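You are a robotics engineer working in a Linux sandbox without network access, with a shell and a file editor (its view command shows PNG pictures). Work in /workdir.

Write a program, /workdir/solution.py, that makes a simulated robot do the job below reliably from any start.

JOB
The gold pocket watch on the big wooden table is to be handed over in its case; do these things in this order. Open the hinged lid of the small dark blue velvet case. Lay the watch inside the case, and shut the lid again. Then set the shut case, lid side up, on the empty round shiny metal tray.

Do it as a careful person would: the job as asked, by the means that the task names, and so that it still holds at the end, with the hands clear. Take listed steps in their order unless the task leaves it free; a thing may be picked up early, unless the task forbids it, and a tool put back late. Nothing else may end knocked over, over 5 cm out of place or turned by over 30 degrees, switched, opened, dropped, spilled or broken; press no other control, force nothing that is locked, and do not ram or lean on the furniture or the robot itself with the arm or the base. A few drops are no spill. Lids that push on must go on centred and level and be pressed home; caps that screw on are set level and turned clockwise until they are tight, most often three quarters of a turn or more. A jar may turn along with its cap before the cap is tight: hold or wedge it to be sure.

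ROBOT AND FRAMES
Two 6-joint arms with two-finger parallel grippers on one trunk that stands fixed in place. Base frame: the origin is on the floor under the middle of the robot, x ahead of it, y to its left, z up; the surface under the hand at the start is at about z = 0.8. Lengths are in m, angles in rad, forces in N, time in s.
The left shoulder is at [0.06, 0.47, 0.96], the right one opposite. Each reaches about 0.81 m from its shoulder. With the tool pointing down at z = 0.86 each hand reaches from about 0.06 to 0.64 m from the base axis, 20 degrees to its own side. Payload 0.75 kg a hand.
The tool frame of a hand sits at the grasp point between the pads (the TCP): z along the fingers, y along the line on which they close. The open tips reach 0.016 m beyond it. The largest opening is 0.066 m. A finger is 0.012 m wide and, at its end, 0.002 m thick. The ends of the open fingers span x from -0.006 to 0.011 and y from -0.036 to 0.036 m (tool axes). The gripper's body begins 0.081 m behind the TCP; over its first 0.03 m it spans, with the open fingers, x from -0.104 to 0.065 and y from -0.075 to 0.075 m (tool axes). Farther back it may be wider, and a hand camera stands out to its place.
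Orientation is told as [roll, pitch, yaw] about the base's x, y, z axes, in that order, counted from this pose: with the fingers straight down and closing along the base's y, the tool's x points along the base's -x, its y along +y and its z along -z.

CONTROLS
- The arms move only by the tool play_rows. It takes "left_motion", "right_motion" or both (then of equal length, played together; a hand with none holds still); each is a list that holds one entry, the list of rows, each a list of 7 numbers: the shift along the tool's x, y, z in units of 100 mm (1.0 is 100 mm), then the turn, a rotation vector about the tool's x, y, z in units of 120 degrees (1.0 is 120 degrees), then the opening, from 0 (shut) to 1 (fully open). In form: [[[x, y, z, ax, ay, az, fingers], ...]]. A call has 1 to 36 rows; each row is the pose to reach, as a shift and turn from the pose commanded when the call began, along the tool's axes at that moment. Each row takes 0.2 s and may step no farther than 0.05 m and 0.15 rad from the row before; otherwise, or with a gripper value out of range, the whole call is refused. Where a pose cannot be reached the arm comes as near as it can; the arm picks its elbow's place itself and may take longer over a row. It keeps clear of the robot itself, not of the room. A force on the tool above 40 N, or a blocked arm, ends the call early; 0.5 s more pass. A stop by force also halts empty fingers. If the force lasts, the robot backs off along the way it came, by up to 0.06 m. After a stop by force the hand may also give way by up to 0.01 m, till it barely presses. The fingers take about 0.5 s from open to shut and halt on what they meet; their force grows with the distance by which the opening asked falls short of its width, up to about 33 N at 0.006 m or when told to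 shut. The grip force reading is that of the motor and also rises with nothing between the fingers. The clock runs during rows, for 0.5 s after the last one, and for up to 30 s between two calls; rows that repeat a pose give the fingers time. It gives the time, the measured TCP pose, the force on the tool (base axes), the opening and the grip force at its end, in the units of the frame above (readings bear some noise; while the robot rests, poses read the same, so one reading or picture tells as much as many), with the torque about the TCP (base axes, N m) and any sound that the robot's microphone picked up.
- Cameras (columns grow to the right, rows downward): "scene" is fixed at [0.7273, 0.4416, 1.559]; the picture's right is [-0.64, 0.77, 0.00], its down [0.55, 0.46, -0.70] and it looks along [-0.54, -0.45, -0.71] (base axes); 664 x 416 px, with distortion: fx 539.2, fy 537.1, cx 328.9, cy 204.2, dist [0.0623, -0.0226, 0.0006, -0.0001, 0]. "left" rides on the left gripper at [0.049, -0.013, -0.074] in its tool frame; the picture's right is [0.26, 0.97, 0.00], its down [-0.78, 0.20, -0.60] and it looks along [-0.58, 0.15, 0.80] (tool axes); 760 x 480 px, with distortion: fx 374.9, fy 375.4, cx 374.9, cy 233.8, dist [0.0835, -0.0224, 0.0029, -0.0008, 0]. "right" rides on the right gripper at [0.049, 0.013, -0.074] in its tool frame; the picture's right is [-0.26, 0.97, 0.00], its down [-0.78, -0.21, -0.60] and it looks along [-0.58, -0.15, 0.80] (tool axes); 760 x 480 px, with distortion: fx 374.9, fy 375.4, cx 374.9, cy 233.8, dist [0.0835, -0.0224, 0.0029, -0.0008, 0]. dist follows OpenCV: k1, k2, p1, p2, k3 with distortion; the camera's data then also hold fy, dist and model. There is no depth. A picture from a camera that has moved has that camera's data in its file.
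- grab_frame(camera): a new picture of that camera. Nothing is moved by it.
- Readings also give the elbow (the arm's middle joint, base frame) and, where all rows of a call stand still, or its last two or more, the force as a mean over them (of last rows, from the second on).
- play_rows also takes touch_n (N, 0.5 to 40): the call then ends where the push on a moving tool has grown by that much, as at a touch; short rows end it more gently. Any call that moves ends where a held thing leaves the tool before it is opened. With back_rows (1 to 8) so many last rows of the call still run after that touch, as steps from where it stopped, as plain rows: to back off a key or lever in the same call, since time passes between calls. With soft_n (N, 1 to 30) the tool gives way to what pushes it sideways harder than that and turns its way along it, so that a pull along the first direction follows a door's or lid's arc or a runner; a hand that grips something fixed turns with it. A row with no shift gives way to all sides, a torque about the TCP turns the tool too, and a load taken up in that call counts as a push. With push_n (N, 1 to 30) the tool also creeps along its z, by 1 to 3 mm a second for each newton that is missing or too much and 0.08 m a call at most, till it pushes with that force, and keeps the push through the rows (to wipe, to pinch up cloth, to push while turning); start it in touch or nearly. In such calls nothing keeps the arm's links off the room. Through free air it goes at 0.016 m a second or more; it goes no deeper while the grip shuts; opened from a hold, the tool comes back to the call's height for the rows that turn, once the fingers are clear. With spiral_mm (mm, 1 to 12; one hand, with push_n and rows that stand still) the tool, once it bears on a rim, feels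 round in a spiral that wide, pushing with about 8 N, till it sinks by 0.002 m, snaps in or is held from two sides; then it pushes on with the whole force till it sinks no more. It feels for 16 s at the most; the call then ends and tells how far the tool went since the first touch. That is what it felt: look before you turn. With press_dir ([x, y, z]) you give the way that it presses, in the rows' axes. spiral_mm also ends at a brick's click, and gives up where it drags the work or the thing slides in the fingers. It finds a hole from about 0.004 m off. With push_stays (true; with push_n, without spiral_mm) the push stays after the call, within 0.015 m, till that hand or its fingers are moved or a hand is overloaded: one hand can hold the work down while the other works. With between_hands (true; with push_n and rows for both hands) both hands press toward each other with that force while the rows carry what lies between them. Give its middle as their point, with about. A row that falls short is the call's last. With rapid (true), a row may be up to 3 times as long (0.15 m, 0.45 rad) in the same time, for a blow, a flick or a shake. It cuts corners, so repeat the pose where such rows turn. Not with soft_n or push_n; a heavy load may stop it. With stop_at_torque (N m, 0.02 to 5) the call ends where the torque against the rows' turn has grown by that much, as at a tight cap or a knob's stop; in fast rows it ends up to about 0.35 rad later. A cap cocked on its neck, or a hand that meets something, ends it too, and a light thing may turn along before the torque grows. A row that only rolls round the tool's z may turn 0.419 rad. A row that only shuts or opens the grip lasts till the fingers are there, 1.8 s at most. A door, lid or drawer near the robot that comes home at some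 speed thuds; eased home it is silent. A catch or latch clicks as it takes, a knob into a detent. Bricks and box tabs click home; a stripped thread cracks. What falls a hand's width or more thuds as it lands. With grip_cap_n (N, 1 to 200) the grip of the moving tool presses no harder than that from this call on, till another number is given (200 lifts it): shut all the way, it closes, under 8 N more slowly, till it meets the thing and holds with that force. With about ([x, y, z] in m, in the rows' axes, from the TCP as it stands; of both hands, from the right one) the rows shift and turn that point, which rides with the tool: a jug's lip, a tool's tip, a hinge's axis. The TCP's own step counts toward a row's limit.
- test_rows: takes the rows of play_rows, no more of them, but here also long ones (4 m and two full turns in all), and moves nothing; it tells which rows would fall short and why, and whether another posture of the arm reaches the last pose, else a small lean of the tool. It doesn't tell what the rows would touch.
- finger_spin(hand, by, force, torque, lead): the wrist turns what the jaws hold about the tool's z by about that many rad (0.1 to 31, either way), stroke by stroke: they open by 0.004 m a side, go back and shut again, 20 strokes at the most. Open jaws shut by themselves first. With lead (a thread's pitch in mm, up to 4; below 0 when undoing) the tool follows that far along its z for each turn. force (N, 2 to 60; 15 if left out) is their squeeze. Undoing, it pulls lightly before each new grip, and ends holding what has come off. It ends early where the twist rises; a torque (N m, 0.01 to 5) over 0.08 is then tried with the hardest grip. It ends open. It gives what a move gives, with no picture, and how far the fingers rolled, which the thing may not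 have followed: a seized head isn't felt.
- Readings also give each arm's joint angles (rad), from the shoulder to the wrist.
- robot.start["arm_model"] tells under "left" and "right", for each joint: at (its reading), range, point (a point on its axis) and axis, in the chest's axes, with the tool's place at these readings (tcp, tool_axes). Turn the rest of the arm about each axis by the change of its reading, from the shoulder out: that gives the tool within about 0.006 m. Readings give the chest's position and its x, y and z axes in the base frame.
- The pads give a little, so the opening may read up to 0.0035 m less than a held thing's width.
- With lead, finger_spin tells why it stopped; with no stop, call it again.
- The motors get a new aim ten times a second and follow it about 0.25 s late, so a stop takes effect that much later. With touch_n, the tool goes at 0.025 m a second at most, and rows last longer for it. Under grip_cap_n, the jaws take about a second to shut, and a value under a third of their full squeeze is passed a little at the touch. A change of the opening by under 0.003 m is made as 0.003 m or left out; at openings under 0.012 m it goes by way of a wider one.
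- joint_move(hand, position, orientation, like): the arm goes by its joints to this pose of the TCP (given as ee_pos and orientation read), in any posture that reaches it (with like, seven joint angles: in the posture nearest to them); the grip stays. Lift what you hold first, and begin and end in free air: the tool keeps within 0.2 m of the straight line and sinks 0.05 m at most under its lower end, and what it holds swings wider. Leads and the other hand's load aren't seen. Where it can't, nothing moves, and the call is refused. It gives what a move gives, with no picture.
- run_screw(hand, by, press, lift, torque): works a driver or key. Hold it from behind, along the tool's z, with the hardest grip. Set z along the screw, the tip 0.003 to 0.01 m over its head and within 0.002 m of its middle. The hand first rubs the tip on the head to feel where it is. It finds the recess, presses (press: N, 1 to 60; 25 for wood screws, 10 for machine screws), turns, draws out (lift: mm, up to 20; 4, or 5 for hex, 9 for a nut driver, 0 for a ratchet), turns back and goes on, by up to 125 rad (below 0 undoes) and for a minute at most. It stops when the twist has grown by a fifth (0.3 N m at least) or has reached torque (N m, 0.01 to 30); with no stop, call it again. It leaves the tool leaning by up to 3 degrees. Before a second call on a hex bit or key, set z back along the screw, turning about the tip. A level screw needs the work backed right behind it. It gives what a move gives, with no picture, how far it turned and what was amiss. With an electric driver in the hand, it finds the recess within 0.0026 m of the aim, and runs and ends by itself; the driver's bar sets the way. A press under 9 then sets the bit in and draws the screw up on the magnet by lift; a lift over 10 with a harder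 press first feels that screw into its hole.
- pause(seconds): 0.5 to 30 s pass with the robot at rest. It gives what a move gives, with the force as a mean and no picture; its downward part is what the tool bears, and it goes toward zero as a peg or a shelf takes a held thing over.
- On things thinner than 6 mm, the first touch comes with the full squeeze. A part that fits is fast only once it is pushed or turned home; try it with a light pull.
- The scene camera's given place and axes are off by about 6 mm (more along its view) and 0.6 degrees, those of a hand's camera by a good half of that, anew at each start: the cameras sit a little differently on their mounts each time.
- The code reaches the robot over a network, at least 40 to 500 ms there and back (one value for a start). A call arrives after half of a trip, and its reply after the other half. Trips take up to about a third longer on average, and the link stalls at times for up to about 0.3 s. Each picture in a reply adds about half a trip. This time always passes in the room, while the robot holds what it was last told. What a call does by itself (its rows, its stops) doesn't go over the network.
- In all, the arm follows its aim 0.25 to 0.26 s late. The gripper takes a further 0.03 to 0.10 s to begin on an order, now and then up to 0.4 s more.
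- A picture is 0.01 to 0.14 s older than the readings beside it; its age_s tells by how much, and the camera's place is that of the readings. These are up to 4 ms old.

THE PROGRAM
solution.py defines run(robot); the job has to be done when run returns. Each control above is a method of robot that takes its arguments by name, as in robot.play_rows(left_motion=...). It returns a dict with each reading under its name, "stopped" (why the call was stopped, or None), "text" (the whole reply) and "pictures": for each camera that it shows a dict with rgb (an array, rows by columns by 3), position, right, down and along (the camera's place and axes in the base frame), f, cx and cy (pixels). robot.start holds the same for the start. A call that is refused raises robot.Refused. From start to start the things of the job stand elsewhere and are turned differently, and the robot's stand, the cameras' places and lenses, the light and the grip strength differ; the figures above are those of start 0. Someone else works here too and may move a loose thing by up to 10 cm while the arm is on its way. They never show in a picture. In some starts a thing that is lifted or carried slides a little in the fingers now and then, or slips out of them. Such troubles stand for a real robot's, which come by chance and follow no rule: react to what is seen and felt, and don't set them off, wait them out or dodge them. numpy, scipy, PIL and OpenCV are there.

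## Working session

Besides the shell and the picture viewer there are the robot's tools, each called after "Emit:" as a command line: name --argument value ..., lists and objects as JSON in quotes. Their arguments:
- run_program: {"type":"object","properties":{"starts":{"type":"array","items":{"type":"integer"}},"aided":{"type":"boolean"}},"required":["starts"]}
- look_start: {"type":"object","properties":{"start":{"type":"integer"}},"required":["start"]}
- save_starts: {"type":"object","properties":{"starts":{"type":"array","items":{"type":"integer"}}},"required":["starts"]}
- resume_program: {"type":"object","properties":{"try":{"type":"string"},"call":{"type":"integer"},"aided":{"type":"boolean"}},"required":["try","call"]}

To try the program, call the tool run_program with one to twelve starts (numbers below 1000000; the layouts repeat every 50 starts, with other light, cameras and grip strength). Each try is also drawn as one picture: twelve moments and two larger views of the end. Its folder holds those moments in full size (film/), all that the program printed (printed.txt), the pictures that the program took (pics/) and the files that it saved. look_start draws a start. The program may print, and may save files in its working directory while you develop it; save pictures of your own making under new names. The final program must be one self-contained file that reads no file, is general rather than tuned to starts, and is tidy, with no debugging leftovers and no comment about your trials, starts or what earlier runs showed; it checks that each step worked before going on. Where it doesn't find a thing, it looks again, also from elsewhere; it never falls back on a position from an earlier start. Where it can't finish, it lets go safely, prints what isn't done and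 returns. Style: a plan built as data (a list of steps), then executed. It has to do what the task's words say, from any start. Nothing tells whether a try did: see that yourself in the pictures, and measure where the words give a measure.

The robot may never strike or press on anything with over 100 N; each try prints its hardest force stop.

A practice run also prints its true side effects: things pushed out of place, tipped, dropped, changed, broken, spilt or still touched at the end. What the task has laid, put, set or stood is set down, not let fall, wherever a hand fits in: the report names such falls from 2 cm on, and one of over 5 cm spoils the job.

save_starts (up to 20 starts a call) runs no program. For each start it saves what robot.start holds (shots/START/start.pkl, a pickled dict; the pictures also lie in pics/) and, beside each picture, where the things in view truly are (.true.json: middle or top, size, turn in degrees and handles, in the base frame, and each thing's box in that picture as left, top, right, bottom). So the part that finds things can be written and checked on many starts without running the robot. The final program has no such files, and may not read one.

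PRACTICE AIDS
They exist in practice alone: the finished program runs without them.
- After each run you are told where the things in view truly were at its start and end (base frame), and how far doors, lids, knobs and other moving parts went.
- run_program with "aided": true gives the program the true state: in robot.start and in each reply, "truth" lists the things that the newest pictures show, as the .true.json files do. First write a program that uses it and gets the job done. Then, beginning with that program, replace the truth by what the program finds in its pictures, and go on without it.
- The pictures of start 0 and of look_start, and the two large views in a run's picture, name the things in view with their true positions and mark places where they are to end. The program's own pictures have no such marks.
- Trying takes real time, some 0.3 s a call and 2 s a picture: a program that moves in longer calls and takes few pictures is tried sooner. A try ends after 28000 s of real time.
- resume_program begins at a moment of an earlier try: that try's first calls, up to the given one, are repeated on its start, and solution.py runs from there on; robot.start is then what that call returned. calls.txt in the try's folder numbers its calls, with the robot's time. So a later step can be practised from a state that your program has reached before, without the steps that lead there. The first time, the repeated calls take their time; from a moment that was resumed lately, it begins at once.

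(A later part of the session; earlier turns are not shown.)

```bash
cd /workdir; cat src/c_see.py
```

```text
# ---------------------------------------------------------------- pictures

def camera_pose(picture):
    axes = np.c_[picture["right"], picture["down"], picture["along"]]
    return Pose(picture["position"], Rotation.from_matrix(axes).as_matrix())


def sphere_points(count):
    height = 1 - (2 * np.arange(count) + 1) / count
    angle = 2.39996 * np.arange(count)
    ring = np.sqrt(1 - height ** 2)
    return np.r_[vectors(ring * np.cos(angle), ring * np.sin(angle), height), np.eye(3), -np.eye(3)]


def rounded_box(low, high, radius, count=300):
    ball = sphere_points(count)
    return np.where(ball > 0, np.array(high) - radius, np.array(low) + radius) + radius * ball


def finger_edges(width):
    """Points on the fingers' outline near the tips, with the edges' directions and outsides."""
    samples = []
    for side in (-1, 1):
        for back in np.linspace(0.002, 0.028, 14):
            samples.append([[0.0075 + 0.205 * back, side * (width / 2 + 0.0009 + 0.417 * back), TIP[2] - back],
                            [0.205, side * 0.417, -1], [1, side, 0]])
            samples.append([[-0.0025 - 0.339 * back, side * (width / 2 - 0.0004 + 0.088 * back), TIP[2] - back],
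                            [-0.339, side * 0.088, -1], [-1, -0.3 * side, 0]])
        for x in np.linspace(-0.001, 0.006, 8):
            samples.append([[x, side * (width / 2 - 0.0004), TIP[2]], [1, 0, 0], [0, -side, 1]])
    return np.array(samples, float).transpose(1, 0, 2)


def finger_wedge(width, side, count=8):
    return np.array([[x, side * (width / 2 + y), TIP[2] - back]
                     for back in np.linspace(0, 0.065, count)
                     for x in (0.0075 + 0.205 * back, -0.0025 - 0.339 * back)
                     for y in (-0.0004, 0.0009 + 0.417 * back)])


def finger_bodies(width):
    """Convex parts that cover the fingers, in the tool frame."""
    roots = [np.array([[x, side * (width / 2 + y), TIP[2] - back]
                       for back, x in ((0.047, 0.0), (0.047, 0.018), (0.054, 0.026), (0.07, 0.026), (0.07, 0.0))
                       for y in (0.003, 0.015, 0.027)]) for side in (-1, 1)]
    return [finger_wedge(width, -1), finger_wedge(width, 1)] + roots


def arm_bodies(arm):
    """Convex parts that cover an arm, in the base frame."""
    tool, ball = arm.pose, sphere_points(20)
    shoulder, elbow, wrist = arm.chain(arm.q)[2][[1, 2, 4]]
    palm = rounded_box([-0.11, -0.08, -0.19], [0.075, 0.08, -0.065], 0.02, 20)
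    return ([tool.apply(body) for body in finger_bodies(arm.width) + [palm]]
            + [np.r_[shoulder + 0.08 * ball, elbow + 0.07 * ball], np.r_[elbow + 0.06 * ball, wrist + 0.06 * ball]])


class View:
    """A picture, and where its camera is for given values of its block of the belief."""

    def __init__(self, picture, arm=None):
        self.image = picture["rgb"].astype(np.float32)
        self.size = np.array(self.image.shape[1::-1])
        self.focal = np.array([picture["f"], picture["fy"]])
        self.centre = np.array([picture["cx"], picture["cy"]])
        self.distortion = np.array(picture["dist"], float)
        self.hidden = np.zeros(self.image.shape[:2], np.uint8)
        if arm is None:
            self.block, self.error_map = "scene", np.eye(6)
            self.carrier, self.mount = camera_pose(picture), Pose(np.zeros(3), np.eye(3))
            return
        self.block = arm.side
        self.carrier = camera_pose(picture) @ arm.given_mount.inverse()
        self.error_map = arm.error_map(self.carrier, arm.chain(arm.q)[1])
        if arm.mount is None and arm.width > 0.05:
            arm.mount = find_mount(self, arm)
        self.mount = arm.mount or arm.given_mount
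        for body in finger_bodies(arm.width):
            self.hide(self.project(self.mount.local(body)))

    def hide(self, pixels, margin=4):
        hull = cv2.convexHull(np.clip(pixels, -3000, 3000).astype(np.int32))
        cv2.fillConvexPoly(self.hidden, hull, 1)
        cv2.polylines(self.hidden, [hull], True, 1, 2 * margin + 1)

    def camera(self, belief):
        return self.carrier.nudged(self.error_map @ belief[self.block]) @ self.mount

    def project(self, points):
        """Pixels of points given in the camera's frame."""
        flat = points[..., :2] / np.maximum(points[..., 2:], 0.005)
        x, y = np.moveaxis(np.clip(flat, -1.3, 1.3), -1, 0)
        k1, k2, p1, p2, k3 = self.distortion
        r2 = np.minimum(x * x + y * y, 1.8)
        bent = flat * (1 + r2 * (k1 + r2 * (k2 + r2 * k3)))[..., None]
        bent += vectors(2 * p1 * x * y + p2 * (r2 + 2 * x * x), p1 * (r2 + 2 * y * y) + 2 * p2 * x * y)
        return bent * self.focal + self.centre

    def pixels(self, belief, points):
        """Pixels of points given in the base frame."""
        return self.project(self.camera(belief).local(points))

    def on_plane(self, belief, pixel, height):
        """The point at that height which shows at a pixel."""
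        camera = self.camera(belief)
        ray = np.r_[(pixel - self.centre) / self.focal, 1.0]
        for _ in range(4):
            ray[:2] += (pixel - self.project(ray)) / self.focal
        ray = camera.R @ ray
        return camera.p + ray * (height - camera.p[2]) / min(ray[2], -1e-3)

    def shows(self, pixels):
        inside = np.all((pixels > 3) & (pixels < self.size - 4), axis=-1)
        nearest = np.clip(np.round(pixels), 0, self.size - 1).astype(int)
        return inside & (self.hidden[nearest[..., 1], nearest[..., 0]] == 0)

    def colours(self, pixels):
        grid = np.array(pixels, np.float32, ndmin=3)
        found = cv2.remap(self.image, grid, None, cv2.INTER_LINEAR, borderMode=cv2.BORDER_REPLICATE)
        return found if pixels.ndim == 3 else found[0]

    def from_above(self, belief, height, cell):
        """A grid over the table at that height: its points, their colours and which of them show."""
        points = table_grid(cell) + height * UP
        pixels = self.pixels(belief, points)
        return points, self.colours(pixels), self.shows(pixels)

    def profiles(self, pixels, normals, reach):
        """Colours across edges, every half of a normal's length, smoothed along the edges."""
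        offsets = np.arange(-reach, reach + 0.1, 0.5)
        across = pixels[:, None] + offsets[None, :, None] * normals[:, None]
        along = (normals[:, ::-1] * [-1, 1])[:, None]
        return offsets, np.mean([self.colours(across + k * along) for k in (-1.5, -0.5, 0.5, 1.5)], axis=0)


GRID_CORNER = np.array([0.05, -0.65])


def table_grid(cell):
    return vectors(np.arange(GRID_CORNER[0], 0.8, cell)[:, None], np.arange(GRID_CORNER[1], 0.65, cell), TABLE)


def blueness(colours):
    """Over 0.15 on the velvet, and below nought on wood, metal and gold."""
    return np.log((colours[..., 2] + 4) / (colours[..., 1] + 4))


def redness(colours):
    """About 0.5 on the wood, less where it shines, and less again on anything grey."""
    return np.log((colours[..., 0] + 4) / (colours[..., 1] + 4))


def peak_offsets(offsets, slope, score):
    """The middle of the slope's peak nearest to the best score, for each profile."""
    near = np.abs(offsets - offsets[score.argmax(axis=1)][:, None]) <= 1.6
    weight = slope * near
    return (weight * offsets).sum(axis=1) / (weight.sum(axis=1) + 1e-9)


def find_mount(view, arm):
    """Where the hand's camera truly sits, from the open fingers in its picture, or None."""
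    points, directions, outsides = finger_edges(arm.width)
    stiffness = 1 / np.array([0.003] * 3 + [0.0035] * 3) ** 2
    twist = np.zeros(6)

    def pixels_of(places, change=0.0):
        return view.project(arm.given_mount.nudged(twist + change).local(places))

    for reach in (28, 20, 14, 9, 6, 4, 3, 3):
        pixels = pixels_of(points)
        normals = (pixels_of(points + 1e-4 * directions) - pixels)[:, ::-1] * [-1, 1]
        normals /= norm(normals, axis=1)[:, None]
        normals *= np.sign(dot(pixels_of(points + 1e-4 * outsides) - pixels, normals))[:, None]
        offsets, colours = view.profiles(pixels, normals, reach)
        slope = np.maximum(colours[:, 2:, 0] - colours[:, :-2, 0], 0)
        miss = peak_offsets(offsets[1:-1], slope, slope)
        weight = (slope.max(axis=1) > 8) / (1 + (4 * miss / reach) ** 2)
        rates = np.array([dot(pixels_of(points, step) - pixels, normals) / 1e-6 for step in 1e-6 * np.eye(6)]).T
        twist = twist + np.linalg.solve(rates.T @ (rates * weight[:, None]) + np.diag(stiffness),
                                        rates.T @ (weight * miss) - stiffness * twist)
    good = (np.abs(miss) < 0.7) & (weight > 0)
    if good.mean() > 0.85 and good[np.abs(points[:, 2] - TIP[2]) < 1e-6].mean() > 0.75:
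        return arm.given_mount.nudged(twist)
    return None


# ---------------------------------------------------------------- how the things look

def hull_samples(points, pixels, spacing=4):
    """Points along the outline of a convex body, the outward normals there, and the outline."""
    order = cv2.convexHull(pixels.astype(np.float32), returnPoints=False).ravel()
    corners, places = pixels[np.r_[order, order[0]]], points[np.r_[order, order[0]]]
    sides = np.diff(corners, axis=0)
    along = np.r_[0, np.cumsum(norm(sides, axis=1))]
    count = int(np.clip(along[-1] / spacing, 24, 200))
    marks = (np.arange(count) + 0.5) * along[-1] / count
    side = np.searchsorted(along, marks) - 1
    normals = sides[side, ::-1] * [1, -1] / norm(sides[side], axis=1)[:, None]
    normals *= np.sign(dot(corners[side] - corners.mean(axis=0), normals))[:, None]
    samples = np.array([np.interp(marks, along, coordinate) for coordinate in places.T]).T
    return samples, normals, corners.astype(np.float32)


def depth_inside(outline, pixels):
    return np.array([cv2.pointPolygonTest(outline, (float(u), float(v)), True) for u, v in pixels])


def ring_mean(layer, shown, inner, outer):
    """The mean of what shows of a layer between two radii (in cells) round each cell.

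    Of a layer of vectors, it is the mean of their outward parts. Where little shows it is nan.
    """
    span = np.arange(-int(outer), int(outer) + 1)
    offsets = vectors(span[:, None], span)
    distance = norm(offsets, axis=-1)
    ring = (distance >= inner) & (distance < outer)

    def summed(values, kernel):
        return cv2.filter2D((values * shown).astype(np.float32), -1, kernel / ring.sum(),
                            borderType=cv2.BORDER_CONSTANT)

    if layer.ndim == 2:
        total = summed(layer, ring)
    else:
        total = sum(summed(layer[..., k], ring * offsets[..., k] / np.maximum(distance, 1)) for k in range(2))
    cover = summed(1.0, ring)
    return total / np.where(cover > 0.45, cover, np.nan)


def best_points(points, score, least):
    """The few points on the table with the highest scores."""
    score = np.where(points[..., 0] > 0.19, np.nan_to_num(score), 0.0)
    found, least = [], max(least, 0.75 * score.max())
    while score.max() > least and len(found) < 3:
        found.append(points[np.unravel_index(score.argmax(), score.shape)])
        score[norm(points - found[-1], axis=-1) < 0.06] = 0.0
    return found


class CaseModel:
    """The outline of the blue base and lid against whatever is behind them."""

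    name = "case"
    coarseness, least_seen = 0.0, 0.24
    BASE = rounded_box([*-CASE_HALF, 0], [*CASE_HALF, BASE_HEIGHT], 0.0016)
    LID = rounded_box([*-CASE_HALF, BASE_HEIGHT], [*CASE_HALF, LID_TOP], 0.0054)
    TAB_BOX = rounded_box(TAB - TAB_HALF, TAB + TAB_HALF, 0.0005, 8)
    PARTS = [np.c_[part, np.full(len(part), on_lid)] for part, on_lid in ((BASE, 0), (LID, 1), (TAB_BOX, 1))]

    @staticmethod
    def place(values, points):
        """Points come as x, y, z and a flag for those on the lid."""
        lifted = lid_frame(values[6]).apply(points[:, :3])
        return thing_pose(values).apply(np.where(points[:, 3:] > 0, lifted, points[:, :3]))

    def bodies(self, values):
        return [self.place(values, part) for part in self.PARTS]

    def samples(self, values, project):
        base, lid, tab = [hull_samples(part, project(self.place(values, part))) for part in self.PARTS]
        points, normals = [], []
        for own, other in ((base, lid), (lid, base)):
            pixels = project(self.place(values, own[0]))
            free = np.max([depth_inside(other[2], pixels), depth_inside(other[2], pixels + 4 * own[1]),
                           depth_inside(tab[2], pixels) + 3], axis=0) < 0
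            points.append(own[0][free])
            normals.append(own[1][free])
        return np.concatenate(points), np.concatenate(normals)

    @staticmethod
    def edges(inner, outer, before, after):
        """The slope and the plausibility of an edge, from the colours far and near to either side."""
        warmth = np.array([1.0, 0.0, -0.6])
        blue, beyond = blueness(inner), blueness(outer)
        distinct = (blue - beyond > 0.15) | (outer.min(axis=-1) > inner.max(axis=-1) + 60)
        plausible = (blue > 0.05) & (beyond < 0.06) & distinct & ((outer - inner) @ warmth > 5)
        in_glare = outer.min(axis=-1) > 4 * inner.max(axis=-1) + 70
        return (after - before) @ warmth, plausible | in_glare

    @staticmethod
    def needed_share(view, belief):
        return 0.7 if -0.1 < belief.lid < 1.85 else np.inf

    def silhouette(self, view, belief, values):
        mask = np.zeros_like(view.hidden)
        for body in self.bodies(values)[:2]:
            pixels = np.clip(view.pixels(belief, body[::4]), -3000, 3000)
            cv2.fillConvexPoly(mask, cv2.convexHull(np.round(pixels).astype(np.int32)), 1)
        return mask & (1 - view.hidden)

    def guesses(self, view, belief):
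        """The poses whose silhouettes best cover the dark blue patches; first those with the lid as believed."""
        smooth = cv2.GaussianBlur(view.image, (0, 0), 1.0)
        blue = (blueness(smooth) > 0.08) & (redness(smooth) > -0.2)
        blue = cv2.morphologyEx(blue.astype(np.uint8), cv2.MORPH_CLOSE, np.ones((7, 7))) & (1 - view.hidden)
        blue = cv2.morphologyEx(blue, cv2.MORPH_OPEN, np.ones((3, 3)))
        gap = round(0.005 * view.focal[0] / max(view.camera(belief).p[2] - TABLE, 0.08))
        labels = cv2.connectedComponents(cv2.dilate(blue, np.ones((gap + 1, gap + 1))))[1] * blue
        sizes, level = np.bincount(labels.ravel()), TABLE + LID_TOP / 2
        patches = [(label, view.on_plane(belief, np.argwhere(labels == label).mean(axis=0)[::-1], level))
                   for label in 1 + np.argsort(-sizes[1:])[:8] if sizes[label] > 150]
        patches = [(label, middle) for label, middle in patches if 0.15 < middle[0] < 0.75 and abs(middle[1]) < 0.6]

        def misfit(values, label):
            """What a silhouette lacks of matching a patch and the others that it reaches into."""
            mask = self.silhouette(view, belief, values)
            covered = np.bincount(labels[mask > 0], minlength=len(sizes))
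            reached = covered > 0.2 * sizes
            reached[[0, label]] = False, True
            return 1 - covered[reached].sum() / (covered[~reached].sum() + sizes[reached].sum())

        def centred(middle, yaw, lid):
            values = np.array([*middle[:2], TABLE, 0.0, 0.0, yaw, lid])
            moments = cv2.moments(self.silhouette(view, belief, values))
            pixel = np.array([moments["m10"], moments["m01"]]) / max(moments["m00"], 1)
            values[:2] += np.clip(middle - view.on_plane(belief, pixel, level), -0.08, 0.08)[:2]
            return values

        def polished(values, label):
            count = 3 if values[6] in (0.0, belief.lid) else 4
            steps = np.diag([0.015, 0.015, 0.0, 0.0, 0.0, 0.15, 0.25])[[0, 1, 5, 6][:count]]
            best = minimize(lambda amounts: misfit(values + amounts @ steps, label), np.zeros(count),
                            method="Nelder-Mead",
                            options=dict(initial_simplex=np.eye(count + 1)[:, 1:], xatol=0.1, fatol=0.01, maxfev=120))
            return best.fun, values + best.x @ steps

        def best_with(lids):
            rated = []
            for label, middle in patches[:3]:
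                seeds = [centred(middle, yaw, lid) for lid in lids
                         for yaw in np.radians(np.arange(0, 180 if abs(lid) < 0.1 else 360, 20))]
                seeds = sorted(seeds, key=lambda values: misfit(values, label))[:2]
                if belief.lid in lids and norm(belief["case"][:2] - middle[:2]) < 0.15:
                    seeds.append(belief["case"])
                rated += [polished(values, label) for values in seeds]
            return [values for lack, values in sorted(rated, key=lambda pair: pair[0])[:3] if lack < 0.5]

        return ([values[:6] for values in best_with([belief.lid])]
                + best_with([lid for lid in (0.0, 0.8, LID_OPEN) if abs(lid - belief.lid) > 0.3]))

    def facing(self, view, belief):
        """The yaw, where the picture tells which side the tab is on; else None."""
        values = belief["case"]
        if values[6] > 0.3:
            return values[5]
        case = thing_pose(values)
        eye = case.local(view.camera(belief).p)
        if abs(eye[0]) < TAB[0] + 0.15 * norm(eye):
            return None
        side = np.sign(eye[0])
        spots = TAB + [[ahead, aside, 0.0] for ahead in (-0.001, 0.001, 0.003) for aside in (-0.005, 0.0, 0.005)]
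        pixels = view.pixels(belief, case.apply(spots * [side, 1, 1]))
        corners = view.pixels(belief, np.concatenate(self.bodies(values)[:2]))
        telling = view.shows(pixels) & (depth_inside(cv2.convexHull(corners.astype(np.float32)), pixels) > 2)
        golden = (blueness(view.colours(pixels)) < -0.05)[telling]
        if len(golden) < 3 or 0.1 < golden.mean() < 0.4:
            return None
        return values[5] + (0.0 if (side > 0) == (golden.mean() >= 0.4) else np.pi)


class RoundModel:
    """A thing that is known by one circle."""

    CIRCLE = BODY = None

    @staticmethod
    def place(values, points):
        return thing_pose(values).apply(points)

    def bodies(self, values):
        return [self.place(values, self.BODY)]

    def samples(self, values, project):
        return hull_samples(self.CIRCLE, project(self.place(values, self.CIRCLE)))[:2]

    def facing(self, view, belief):
        return None


class WatchModel(RoundModel):
    """The rim of the white dial."""

    name = "watch"
    coarseness, least_seen = 0.0, 0.4
    CIRCLE = circle(DIAL_RADIUS, WATCH_HEIGHT, 96)
    BODY = np.r_[circle(DIAL_RADIUS, 0.0), circle(WATCH_RADIUS, WATCH_HEIGHT / 2), circle(DIAL_RADIUS, WATCH_HEIGHT)]
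    RING = BOW + circle(BOW_RADIUS, 0.0, 12)

    def bodies(self, values):
        return [self.place(values, self.BODY), self.place(values, self.RING)]

    @staticmethod
    def edges(inner, outer, before, after):
        plausible = (inner[..., 2] > np.maximum(0.48 * inner[..., 0], 28)) & (outer[..., 2] < 0.8 * inner[..., 2])
        return before[..., 2] - after[..., 2], plausible

    def needed_share(self, view, belief):
        """Less of the rim is asked for where the hands and the bow show."""
        return 0.85 if self.facing(view, belief) is None else 0.6

    @staticmethod
    def guesses(view, belief):
        cell = 0.0015
        points, colours, shown = view.from_above(belief, WATCH_HEIGHT, cell)
        white = colours.min(axis=-1) / 255
        score = ring_mean(white, shown, 0, 0.017 / cell) - ring_mean(white, shown, 0.023 / cell, 0.028 / cell)
        return [np.array([x, y, TABLE, 0.0, 0.0, belief["watch"][5]]) for x, y, _ in best_points(points, score, 0.25)]

    def facing(self, view, belief):
        """The yaw, from the bow and from the long hand that points at it; None where unclear."""
        values = belief["watch"]
        angles = np.radians(np.arange(0, 360, 2))

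        def around(points):
            """The colours at these points with the watch turned to each angle, and which of them show."""
            turned = placed(vectors(0.0, 0.0, 0.0, angles[:, None]), np.c_[points, np.zeros((len(points), 2))])
            pixels = view.pixels(belief, self.place(values, turned[..., :3]))
            return np.log(view.colours(pixels) + 10), view.shows(pixels)

        def standing_out(evidence):
            evidence = cv2.GaussianBlur(np.tile(evidence, 3)[None], (0, 0), 0.8)[0, len(angles):-len(angles)]
            evidence = evidence - np.median(evidence)
            return evidence / (1.5 * np.median(np.abs(evidence)) + 0.1 * np.abs(evidence).max() + 1e-3)

        hand, shown = around(vectors(np.linspace(0.005, 0.0135, 12), 0.0, WATCH_HEIGHT))
        shade = hand.sum(axis=-1)
        dark = ((np.roll(shade, 9, axis=0) + np.roll(shade, -9, axis=0)) / 2 - shade)
        dark *= shown & np.roll(shown, 9, axis=0) & np.roll(shown, -9, axis=0)
        hands = dark[:, 6:].mean(axis=1) + 0.5 * (dark[:, :6].mean(axis=1) + np.roll(dark[:, :6].mean(axis=1), 57))
        outer_half = circle(1.0, 0.0, 16)[np.r_[0:6, 11:16]]
        (hole, _), (ring, shown), (beyond, _) = [around(BOW + radius * outer_half) for radius in (0.003, 0.0064, 0.0098)]
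        ridge = np.maximum(np.minimum(ring - hole, ring - beyond), np.minimum(hole - ring, beyond - ring))
        score = standing_out(hands) + 0.6 * standing_out((ridge.max(axis=-1) * shown).mean(axis=1))
        best = score.argmax()
        rival = score[np.abs(wrap(angles - angles[best])) > 0.4].max()
        return values[5] + angles[best] if score[best] > max(4.5, 1.5 * rival) else None


class TrayModel(RoundModel):
    """The grey rim against the wood."""

    name = "tray"
    coarseness, least_seen = 0.0035, 0.4
    CIRCLE = np.r_[circle(TRAY_RADIUS - 0.001, TRAY_RIM, 96), circle(TRAY_RADIUS - 0.005, 0.003, 96)]
    BODY = np.r_[circle(TRAY_RADIUS, 0.0), circle(TRAY_RADIUS, TRAY_RIM)]

    @staticmethod
    def edges(inner, outer, before, after):
        rise = redness(outer) - redness(inner)
        plausible = (rise > 0.06) & (redness(inner) < 0.45) & (blueness(inner) < 0.1) & (blueness(outer) < -0.05)
        return 30 * (redness(after) - redness(before) + 0.3 * rise), plausible

    @staticmethod
    def needed_share(view, belief):
        return 0.62

    @staticmethod
    def guesses(view, belief):
        """Circles of the tray's size round which it gets redder, and within which it is grey."""
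        cell = 0.003
        points, colours, shown = view.from_above(belief, TRAY_RIM, cell)
        slope = vectors(*np.gradient(cv2.GaussianBlur(redness(colours), (0, 0), 1.8)))
        slope /= norm(slope, axis=-1)[..., None] + 0.008
        coloured = (blueness(colours) < -0.7) | (redness(colours) < -0.12) | (redness(colours) > 0.44)
        unlike = 1.5 * coloured + 0.3 * (colours.min(axis=-1) > 170)
        score = (ring_mean(slope, shown, 0.090 / cell, 0.100 / cell) - ring_mean(unlike, shown, 0, 0.085 / cell))
        return [np.array([x, y, TABLE, 0.0, 0.0, 0.0]) for x, y, _ in best_points(points, score, 0.3)]


MODELS = {model.name: model for model in (CaseModel(), WatchModel(), TrayModel())}


class Fit:
    """The belief as it would be after fitting a model to a view, and how well that fits.

    seen is the share of the outline that should show, share how much of that was found, and
    strain how far the belief had to give, in standard deviations.
    """

    def __init__(self, belief, view, model, leeway, start=None):
        own, thing = belief.index[view.block], belief.index[model.name]
        self.belief = (start or belief).copy()
        self.share = self.seen = self.strain = 0.0
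        information = np.linalg.inv(belief.cov)
        scale = view.focal[0] / norm(self.belief[model.name][:3] - view.camera(self.belief).p)
        grain = max(1.0, model.coarseness * scale)
        reaches = [int(r) for r in min(leeway * scale / grain, 70) * 0.7 ** np.arange(12) if r > 4] + [4, 3, 3]
        for reach in reaches:
            state = np.r_[view.error_map @ self.belief[view.block], self.belief[model.name]]

            def pixels_of(points, change=0.0):
                moved = state + change
                camera = view.carrier.nudged(moved[:6]) @ view.mount
                return view.project(camera.local(model.place(moved[6:], points)))

            points, normals = model.samples(state[6:], lambda places: view.pixels(self.belief, places))
            pixels = pixels_of(points)
            shown = view.shows(pixels)
            if shown.sum() < 10:
                return
            points, normals, pixels = points[shown], normals[shown], pixels[shown]
            offsets, colours = view.profiles(pixels, grain * normals, reach + 3)
            slope, plausible = model.edges(colours[:, :-12], colours[:, 12:], colours[:, 5:-7], colours[:, 7:-5])
            score = slope * plausible
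            miss = peak_offsets(offsets[6:-6], np.maximum(slope, 0), score)
            found = (score.max(axis=1) > 1.5) & view.shows(pixels + grain * miss[:, None] * normals)
            rates = np.array([dot(pixels_of(points, step) - pixels, normals) / (1e-6 * grain)
                              for step in 1e-6 * np.eye(len(state))]).T
            design = np.zeros((len(points), len(belief.mean)))
            design[:, own], design[:, thing] = rates[:, :6] @ view.error_map, rates[:, 6:]
            weight = found / (1 + (4 * miss / reach) ** 2) * 6 / reach ** 2 / (1 + 3000 * model.coarseness)
            self.belief.cov = np.linalg.inv(information + design.T @ (design * weight[:, None]))
            self.belief.mean = self.belief.mean + self.belief.cov @ (
                design.T @ (weight * miss) - information @ (self.belief.mean - belief.mean))
        self.belief.cov = (self.belief.cov + self.belief.cov.T) / 2
        change = self.belief.mean - belief.mean
        self.pixels, self.good = pixels, found & (np.abs(miss) < 1.2)
        self.share, self.seen = self.good.mean(), shown.mean()
        self.strain = np.sqrt(change @ information @ change)

    @property
    def rating(self):
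        """The share that was found, less so where the belief is strained; nought where little shows."""
        return (self.share - 0.15 * max(self.strain - 3.5, 0.0)) * (self.seen > 0.18)
```

```bash
cd /workdir; cat src/d_plan.py src/z_dev.py; cat tr.py ed.py
```

```text
# ---------------------------------------------------------------- how the things are taken

def case_grips():
    """Across the base, beside the tab, with the hand upright or leaning away from the tab."""
    grips = []
    for end in (-1, 1):
        for away in np.radians([0, 12, 24, 36]):
            for camera_side, flare in ((1, 0.33), (-1, 0.2)):
                if camera_side > 0 or away < 0.45:
                    aside = 0.017 + 0.02 * np.tan(max(flare - away, 0.0))
                    grips.append([0.0, end * aside, 0.005 + 0.005 * np.sin(away),
                                  end * camera_side * np.pi / 2, camera_side * away])
    return np.array(grips)


def watch_grips():
    """Over the middle, with the pads reaching under the widest part and clear of the bow."""
    grips = []
    for heading in np.radians([0, 27, 53, 127, 153, 180, -153, -127, -53, -27]):
        for lean in np.radians([8, 18, 28]):
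            height = 0.001 + 0.005 * np.sin(lean)
            behind = (WATCH_HEIGHT / 2 - height) * np.tan(lean)
            grips.append([-behind * np.cos(heading), -behind * np.sin(heading), height, heading, lean])
    return np.array(grips)


Load = namedtuple("Load", "name width opening force grips stages highest_hold")
CASE = Load("case", 2 * CASE_HALF[0], FULL_OPENING, 28, case_grips(), (0.07, 0.04), 0.017)
WATCH = Load("watch", 2 * WATCH_RADIUS, 0.06, 20, watch_grips(), (0.055, 0.02), WATCH_HEIGHT)
RADII = {"case": 0.054, "watch": 0.032, "tray": TRAY_RADIUS}

CRUISE = TABLE + 0.12       # of the empty fingertips
CARRY = TABLE + 0.034       # of the underside of a load
TAB_OPENING = 0.034
TAB_LEAN = np.radians(28)
LID_STROKE = np.radians(56)


def tab_pinch(lowest):
    """The tool's pose on the tab, in the shut lid's frame, for a stroke that goes down to that angle."""
    lean = TAB_LEAN + max(lowest, 0.0)
    return stance_pose([CASE_HALF[0] + 0.002 + 0.005 * abs(np.cos(lean)), 0.0,
                        TAB[2] - 0.003 * np.cos(lean), 0.0, lean])


LID_STANCES = np.array([stance_of(lid_frame(lowest + swing) @ tab_pinch(lowest).backed(distance))
                        for lowest in (0.0, LID_OPEN / 2) for swing in (0.0, LID_OPEN / 2) for distance in (0.0, 0.03)])
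LAYING_STANCES = np.array([[0.0, 0.0, CARRY - TABLE, heading, 0.14] for heading in (-0.15, 0.15)])


def hand_points(opening):
    """Points on the fingers and under the gripper's body, in the tool frame."""
    body = vectors(np.linspace(-0.104, 0.065, 8)[:, None], np.linspace(-0.075, 0.075, 7), -0.081).reshape(-1, 3)
    return np.r_[finger_wedge(opening, -1, 5), finger_wedge(opening, 1, 5), body, [[0.055, 0.0, -0.068]]]


# ---------------------------------------------------------------- the table top

def disc(radius):
    return cv2.getStructuringElement(cv2.MORPH_ELLIPSE, (2 * round(radius / Table.CELL) + 1,) * 2)


class Table:
    """Which parts of the table are bare, and how high the things on the others stand."""

    CELL = 0.0025

    def __init__(self, belief, found):
        self.belief, self.found = belief, found
        self.points = table_grid(self.CELL)
        self.bare = np.zeros(self.points.shape[:2], bool)
        self.clutter = np.zeros(self.bare.shape, np.float32)
        self.edge = 0.0

    def cells(self, points):
        cells = np.round((points[..., :2] - GRID_CORNER) / self.CELL).astype(int)
        cells = np.clip(cells, 0, np.array(self.bare.shape) - 1)
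        return cells[..., 0], cells[..., 1]

    def survey(self, view):
        """What a thing of the job hides counts as bare; what has never shown, as cluttered."""
        _, colours, in_view = view.from_above(self.belief, 0.0, self.CELL)
        for name in self.found:
            for body in MODELS[name].bodies(self.belief[name]):
                view.hide(view.pixels(self.belief, body), 9)
        shown = view.shows(view.pixels(self.belief, self.points))
        colours = cv2.GaussianBlur(colours, (0, 0), 1.0)
        wooden = (redness(colours) > 0.2) & (redness(colours) + 0.6 * blueness(colours) > 0.07) & (blueness(colours) < 0)
        wooden &= colours[..., 0] > 0.5 * np.median(colours[..., 0][wooden & in_view].tolist() or [0])
        self.bare = np.where(shown, wooden, self.bare | in_view)

        solid = cv2.morphologyEx(self.bare.astype(np.uint8), cv2.MORPH_OPEN, disc(0.02))
        middle = solid[:, np.abs(self.points[0, :, 1]) < 0.3]
        self.edge = self.points[int(np.median(middle.argmax(axis=0))), 0, 0]
        covered = (~self.bare & (self.points[..., 0] > self.edge + 0.02)).astype(np.uint8)
        covered = cv2.morphologyEx(cv2.morphologyEx(covered, cv2.MORPH_OPEN, disc(0.003)), cv2.MORPH_CLOSE, disc(0.015))
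        large = cv2.morphologyEx(covered, cv2.MORPH_OPEN, disc(0.045))
        crowded = cv2.morphologyEx(large, cv2.MORPH_CLOSE, disc(0.08))
        self.clutter = np.maximum(0.04 * covered, 0.09 * crowded).astype(np.float32)

    def heights(self, without):
        heights = self.clutter.copy()

        def paint(onto, body):
            corners = cv2.convexHull(np.int32(vectors(*self.cells(body)[::-1])))
            return cv2.fillConvexPoly(onto, corners, float(body[:, 2].max() - TABLE + 0.003))

        for name in self.found - set(without):
            for number, body in enumerate(MODELS[name].bodies(self.belief[name])):
                layer = paint(np.zeros_like(heights), body)
                if (name, number) == ("case", 0):
                    inside = CASE_HALF - CASE_WALL
                    paint(layer, self.belief.pose(name).apply(rounded_box([*-inside, 0], [*inside, 0.003], 0.001, 8)))
                heights = np.maximum(heights, layer)
        return heights

    def clash(self, stances, points, *without):
        """A cost for how deep the tool's points dip into the things on the table, or come near them."""
        heights = self.heights(without)
        spots = np.float32((points - TIP) @ np.swapaxes(stance_axes(stances), -1, -2) + stances[..., None, :3])
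        cells = self.cells(spots)
        return sum(weight * np.maximum(TABLE + cv2.dilate(heights, disc(margin))[cells] - spots[..., 2], 0).max(axis=-1)
                   for margin, weight in ((0.003, 400), (0.015, 60)))

    def free_places(self, name):
        """Places where a thing may be put down, with a cost for nearness to others and to the edge."""
        free = (self.heights([name]) == 0) & (self.points[..., 0] > self.edge + 0.005)
        room = self.CELL * cv2.distanceTransform(free.astype(np.uint8), cv2.DIST_L2, 3) - RADII[name]
        spots = vectors(np.arange(0.26, 0.53, 0.02)[:, None], np.arange(-0.34, 0.35, 0.02), TABLE).reshape(-1, 3)
        spots = spots[room[self.cells(spots)] > 0.006]
        yaws = np.radians(np.arange(0, 360, 20))
        places = np.c_[np.repeat(spots, len(yaws), axis=0), np.tile(yaws, len(spots))]
        return places, 2 * np.maximum(1 - room[self.cells(places)] / 0.05, 0) ** 2


# ---------------------------------------------------------------- choosing hands, grips, places and ways

Move = namedtuple("Move", "cost arm grip place final")


class Planner:
    """A goal is a function of an arm and grips that gives places, and a cost for each place and grip."""

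    RELAY = 3.0

    def __init__(self, belief, arms, table):
        self.belief, self.arms, self.table = belief, arms, table

    def holding_costs(self, arm, load, places, grips, *without):
        stances = placed(places[:, None], grips)
        costs = np.maximum(arm.strain(stances), arm.strain(backed(stances, 0.045))) + 0.5 * grips[:, 4] ** 2
        within = np.isfinite(costs)
        costs[within] += self.table.clash(stances[within], hand_points(load.opening), load.name, *without)
        return costs

    def working_costs(self, arm, places, stances):
        """The cost of taking all these stances at a case at each of these places."""
        stances = placed(places[:, None], stances)
        costs = 1.5 * arm.strain(stances).max(axis=1)
        within = np.isfinite(costs)
        costs[within] += self.table.clash(stances[within], hand_points(TAB_OPENING), "case").max(axis=1)
        return costs

    def bench_costs(self, places):
        """How bad these places of the case are for working its lid and laying the watch in."""
        costs = np.min([self.working_costs(arm, places, np.r_[LID_STANCES, LAYING_STANCES]) for arm in self.arms], axis=0)
        lids = placed(places, np.array([-0.045, 0.0, 0.0, 0.0, 0.0]))
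        return costs + 12 * np.maximum(1 - norm(lids[:, :2] - self.belief["watch"][:2], axis=1) / 0.07, 0)

    def to_bench(self, arm, grips):
        places, crowding = self.table.free_places("case")
        return places, self.holding_costs(arm, CASE, places, grips) + (crowding + self.bench_costs(places))[:, None]

    def to_table(self, load, onward=0.0):
        """The goal of putting a thing on any free place, with a further cost for each."""
        places, crowding = self.table.free_places(load.name)
        return lambda arm, grips: (places, self.holding_costs(arm, load, places, grips) + (crowding + onward)[:, None])

    def to_tray(self, arm, grips):
        shifts = np.repeat(np.r_[np.zeros((1, 3)), circle(0.012, 0.0, 8)], 24, axis=0)
        places = np.c_[self.belief["tray"][:3] + TRAY_FLOOR * UP + shifts, np.resize(np.radians(np.arange(0, 360, 15)), len(shifts))]
        return places, self.holding_costs(arm, CASE, places, grips, "tray") + 60 * norm(shifts, axis=1)[:, None]

    def into_case(self, arm, grips):
        """The bow and the fingers both need the room at the ends; the hand has to clear the lid."""
        skews = np.radians(np.arange(-30, 31, 3))
        bows = np.r_[skews + np.pi / 2, skews - np.pi / 2]
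        inside = vectors(0.0, -0.002 * np.sign(bows), CASE_FLOOR, bows, 0.0)
        places = placed(self.belief.place("case"), inside)[:, :4]
        twist = np.abs(wrap(bows[:, None] + grips[:, 3]))
        awkward = 6 * twist ** 2 + 8 * np.maximum(0.5 * twist - grips[:, 4], 0)
        costs = self.holding_costs(arm, WATCH, places, grips, "case") + np.where((twist < 0.42) & (grips[:, 4] > 0.03), awkward, np.inf)
        return places, costs + arm.strain(raised(placed(places[:, None], grips), 0.03))

    def by_relay(self, load, goal):
        """The goal of putting a thing down where the next grip takes it to the true goal."""
        places = self.table.free_places(load.name)[0]
        onward = np.full(len(places), 50.0)
        for arm in self.arms:
            ends = goal(arm, load.grips)[1].min(axis=0, initial=np.inf)
            able = np.isfinite(ends)
            costs = self.holding_costs(arm, load, places, load.grips[able]) + ends[able]
            onward = np.minimum(onward, costs.min(axis=1, initial=np.inf))
        return self.to_table(load, onward + self.RELAY)

    def best_move(self, load, goal, starts, relay=True):
        """The cheapest move to a goal, or on the way to it. A start is an arm, grips and their costs."""
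        source = self.belief.place(load.name)

        def best_for(aim):
            moves = [Move(np.inf, None, None, None, False)]
            for arm, grips, start_costs in starts:
                able = np.isfinite(start_costs)
                places, costs = aim(arm, grips[able])
                way = 3 * norm(places[:, :2] - source[:2], axis=1) + 0.15 * np.abs(wrap(places[:, 3] - source[3]))
                costs = costs + start_costs[able] + way[:, None]
                if costs.size:
                    place, grip = np.unravel_index(costs.argmin(), costs.shape)
                    moves.append(Move(costs[place, grip], arm, grips[able][grip], places[place], aim is goal))
            return min(moves, key=lambda move: move.cost)

        move = best_for(goal)
        if relay and move.cost > self.RELAY:
            move = min(move, best_for(self.by_relay(load, goal)), key=lambda move: move.cost)
        return move

    def route(self, arm, start, end, points, name):
        """Stances along a low way between two stances, round what stands on the table if need be."""
        vias = vectors(np.arange(0.22, 0.56, 0.04)[:, None], np.arange(-0.4, 0.41, 0.04)).reshape(-1, 2)
        detours = norm(vias - start[:2], axis=1) + norm(vias - end[:2], axis=1) - norm(end[:2] - start[:2])
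        vias = np.r_[[(start[:2] + end[:2]) / 2], vias[detours < 0.22]]
        swing = wrap(end[3] - start[3])
        corners, extras = [], []
        for lift in (0.0, 0.03, 0.075):
            for spin in (swing, swing - np.copysign(2 * np.pi, swing)):
                for early in (0.1, 0.5, 0.9):
                    last = np.r_[end[:3], start[3] + spin, end[4]]
                    between = raised(start + early * (last - start), lift)
                    corners += [[raised(start, lift), np.r_[via, between[2:]], raised(last, lift)] for via in vias]
                    extras += [100 * lift + 0.2 * abs(spin) + 0.1 * abs(early - 0.5)] * len(vias)
        corners, share = np.array(corners), np.linspace(0, 1, 13)[:, None]
        paths = np.concatenate([corners[:, [k]] + share[k:] * (corners[:, [k + 1]] - corners[:, [k]]) for k in (0, 1)], axis=1)
        steps = norm(np.diff(paths[..., :4] * [1, 1, 1, 0.05], axis=1), axis=-1)
        over_edge = np.maximum(self.table.edge + 0.05 - paths[..., 0], 0).mean(axis=1)
        costs = extras + 4 * steps.sum(axis=1) + arm.strain(paths).mean(axis=1) + 100 * over_edge
        costs[np.abs(np.diff(arm.postures(paths)[..., 5], axis=1)).max(axis=1) > 2] = np.inf
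        within = np.isfinite(costs)
        if not within.any():
            raise Setback(f"the {arm.side} arm has no way to carry the {name}")
        costs[within] += (self.table.clash(paths[within, 1:], points, name) * steps[within]).sum(axis=1) / 0.03
        return np.r_[[start], paths[costs.argmin()], [end]]




# ---- DEV
import pickle as _pk, time as _tm, traceback as _tb
np.set_printoptions(precision=1,suppress=True,linewidth=200)
_T=open('trace.txt','w')
def say(*a): print(*a,file=_T,flush=True)
def TR(r,n):
    for t in r.get('truth') or []:
        if t['name']==n: return t
class Spy:
    def __init__(s,robot):
        s.r=robot; s.start=robot.start; s.Refused=robot.Refused; s.log=[]; s.last=robot.start; s.n=0; s.truth=robot.start; s.known={t['name']+str(i):t for i,t in enumerate(s.start.get('truth') or [])}; s.priors=[]; s.near=(1,'')
    def __getattr__(s,name):
        def f(**k):
            r=getattr(s.r,name)(**k); s.n+=1
            if 't' in r: s.last=r
            s.truth=r
            for t in r.get('truth') or []: s.known[t['name']+str(np.round(t.get('centre',[0]),2))]=t
            q={a:b for a,b in r.items() if a not in('text','pictures')}
            if r.get('pictures'):
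                q['pictures']={c:{**p,'rgb':cv2.imencode('.png',p['rgb'])[1]} for c,p in r['pictures'].items()}
            s.log.append((name,k,q))
            snd=[l for l in r['text'].split('\n') if 'sound' in l or 'heard' in l]
            if r.get('stopped') or snd: say('  !!',s.n,r.get('stopped'),snd)
            return r
        return f
    def save(s): _pk.dump((s.start,s.log),open('log.pkl','wb')); _pk.dump(s.priors,open('priors.pkl','wb'))
NAMES={'case':('velvet jewel case',-90),'watch':('pocket watch',90),'tray':('tarnished salver',0)}
def mm(v): return '['+' '.join(f'{1000*x:.1f}' for x in v)+']'
def dg(v): return '['+' '.join(f'{np.degrees(x):.1f}' for x in np.atleast_1d(v))+']'
def vs(job,name):
    v=job.belief[name]; s=f'{name} {mm(v[:3])} tilt{dg(v[3:5])} yaw{dg(wrap(v[5]))}'+(f' lid{dg(v[6])}' if name=='case' else '')
    t=TR(job.robot.truth,NAMES[name][0])
    if t:
        c=job.belief.pose(name).apply([0,0,{'case':.011,'watch':.006,'tray':.008}[name]])
        s+=f" ERR{mm(c-t['centre'])}"+(f" {dg(wrap(v[5]-np.radians(t['yaw']+NAMES[name][1])))}" if name!='tray' else '')+f" ttilt {t['tilt']}"
        l=TR(job.robot.truth,'jewel case lid')
        if name=='case' and l: s+=f" tlid {l['now']}"
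    return s
def draw(view,fit,tag):
    im=cv2.cvtColor(view.image.astype('u1'),cv2.COLOR_RGB2BGR)
    if fit is not None and hasattr(fit,'pixels'):
        for p,g in zip(fit.pixels,fit.good): cv2.circle(im,tuple(np.int32(p*16)),14,(0,255,0) if g else (0,0,255),-1,cv2.LINE_AA,4)
    cs,_=cv2.findContours(view.hidden,cv2.RETR_LIST,cv2.CHAIN_APPROX_SIMPLE);cv2.drawContours(im,cs,-1,(255,128,0),1)
    cv2.imwrite(f'd{tag}.jpg',im)
_fits=[];_depth=[0]
_fi=Fit.__init__
def _fit(s,*a,**k): _fi(s,*a,**k); _fits.append(s)
Fit.__init__=_fit
def _head(job): return f"{job.robot.n:3d} {job.robot.last['t']:5.0f} "+' '*_depth[0]
def _fs(): return ' '.join(f'{f.share:.2f}/{f.seen:.2f}/{f.strain:.1f}' for f in _fits[:5])
def _wrap(name):
    old=getattr(Job,name)
    def new(job,*a,**k):
        if name in('look','check_hold'):
            _fits.clear(); r='X'; view=a[1] if name=='look' else None
            nm=a[0] if name=='look' else job.held.load.name
            job.robot.priors.append((job.robot.n,name,nm,job.belief.mean.copy(),job.belief.cov.copy(),set(job.found),job.held and (job.held.load.name,job.held.arm.side,job.held.grasp.p,job.held.grasp.R,job.held.width),[x.mount and (x.mount.p,x.mount.R) for x in job.arms]))
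            try:
                r=old(job,*a,**k); return r
            finally:
                view=view or job._view
                ex=''
                if name=='check_hold' and job.held: g=job.held.grasp.inverse(); st=stance_of(g); ex=f' grip{mm(st[:3])}{dg(st[3:])} w{1000*job.held.arm.width:.1f}'
                say(_head(job)+f"{name[:5]} {view.block} {r if name=='look' else ''} {_fs()} {vs(job,nm)}{ex}")
                draw(view,max(_fits,key=lambda f:f.share) if _fits else None,f'{job.robot.n:03d}_{view.block}_{nm}')
        if name=='view':
            job._view=old(job,*a,**k); return job._view
        if name=='choose_move':
            t=_tm.time(); m=old(job,*a,**k)
            say(_head(job)+f"move {a[0].name} cost {m.cost:.1f} "+(f"{m.arm.side} grip{mm(m.grip[:3])}{dg(m.grip[3:])} to{mm(m.place[:3])}{dg(m.place[3])} final {m.final}" if m.arm else '')+f' ({_tm.time()-t:.1f}s)')
            return m
        say(_head(job)+name+' '+' '.join(x.side if isinstance(x,Arm) else x if isinstance(x,str) else x.name if isinstance(x,Load) else '' for x in a))
        _depth[0]+=1
        try: return old(job,*a,**k)
        finally: _depth[0]-=1
    setattr(Job,name,new)
for _n in 'view look check_hold choose_move find close_in pick lift carry set_down let_go swing_lid find_tab recover hover put_down look_into_case'.split(): _wrap(_n)
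_run0=Arm.run
def _arun(arm,postures,speed,free=True):
    P=np.concatenate([arm.pose_at(q).apply(hand_points(arm.width)) for q in postures]); near=(1,'')
    for t in arm.robot.known.values():
        if 'foot_top_z' in t and t['name'] not in [x[0] for x in NAMES.values()] and t['size'][0]<1.3*t['size'][1]:
            d=np.hypot(np.maximum(norm(P[:,:2]-t['centre'][:2],axis=1)-t['size'][0]/2,0),np.maximum(P[:,2]-t['foot_top_z'][1],0)).min()
            near=min(near,(round(float(d),3),t['name']))
    if near[0]<0.015: say('  !! near',arm.robot.n+1,near)
    arm.robot.near=min(arm.robot.near,near)
    try: _run0(arm,postures,speed,free)
    finally:
        r=arm.robot; g=arm.pose_at(postures[-1]); e=g.inverse()@arm.pose; st=arm.stance
        say(f"{r.n:3d} {r.last['t']:5.0f} "+' '*_depth[0]+f"> {arm.side} {mm(st[:3])}{dg(st[3:])} miss{mm(arm.pose.p-g.p)} q{mm(arm.q-postures[-1])} F{np.array(r.last[arm.side+'_contact_force'])}")
Arm.run=_arun
_grip0=Arm.grip
def _agrip(arm,*a,**k):
    _grip0(arm,*a,**k); r=arm.robot
    say(f"{r.n:3d} {r.last['t']:5.0f} "+' '*_depth[0]+f"grip {a} -> {1000*arm.width:.1f} f {r.last[arm.side+'_finger_force']}")
Arm.grip=_agrip
_print=print
def print(*a,**k):
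    _print(*a,**k)
    if 'file' not in k: _print('##',*a,file=_T,flush=True)
_main=run
def run(robot):
    spy=Spy(robot); t=_tm.time()
    try: _main(spy)
    except Exception: print(_tb.format_exc()[-900:])
    finally: spy.save()
    print(f"calls {spy.n} t {spy.last['t']:.0f} real {_tm.time()-t:.0f} near {spy.near}")
"""tr.py RUN a b [flags]  flags: m=moves l=looks s=structure q=joint misses"""
import sys,re,glob
run=glob.glob('/workdir/runs/'+sys.argv[1].replace('_','_start'))[0]; a,b=int(sys.argv[2]),int(sys.argv[3]); fl=sys.argv[4] if len(sys.argv)>4 else 'mls'
n=0
for l in open(run+'/trace.txt'):
    m=re.match(r' *(\d+) +(\d+) ( *)(.*)',l)
    if not m:
        if a<=n<=b: print(l.rstrip()[:200])
        continue
    n=int(m[1]); t=m[4]
    if not a<=n<=b: continue
    kind='m' if t.startswith('>') else 'l' if t.startswith(('look','check')) else 's'
    if kind not in fl: continue
    if kind=='m':
        if 'q' not in fl: t=re.sub(r' q\[.*?\]','',t)
        t=re.sub(r'F\[ *\S+ +\S+ +(\S+) *\]',r'Fz\1',t)
    if kind=='l':
        if 'scene' in t and 'S' not in fl and 'True' in t: continue
        if 'p' not in fl: t=re.sub(r'(case|watch|tray) \[.*?\]',r'\1',t); t=re.sub(r' yaw\[.*?\]','',t)
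        t=re.sub(r' tilt\[-?0\.\d -?0\.\d\]','',t).replace(' ttilt 0','').replace('True ','')
    print(n,re.sub(r'(?<![0-9])0\.','.',t.replace('right','R').replace('left','L')).strip())
def sub(f,a,b,n=1):
    f='/workdir/src/'+f; s=open(f).read(); assert s.count(a)==n,(f,s.count(a),a); open(f,'w').write(s.replace(a,b))
```

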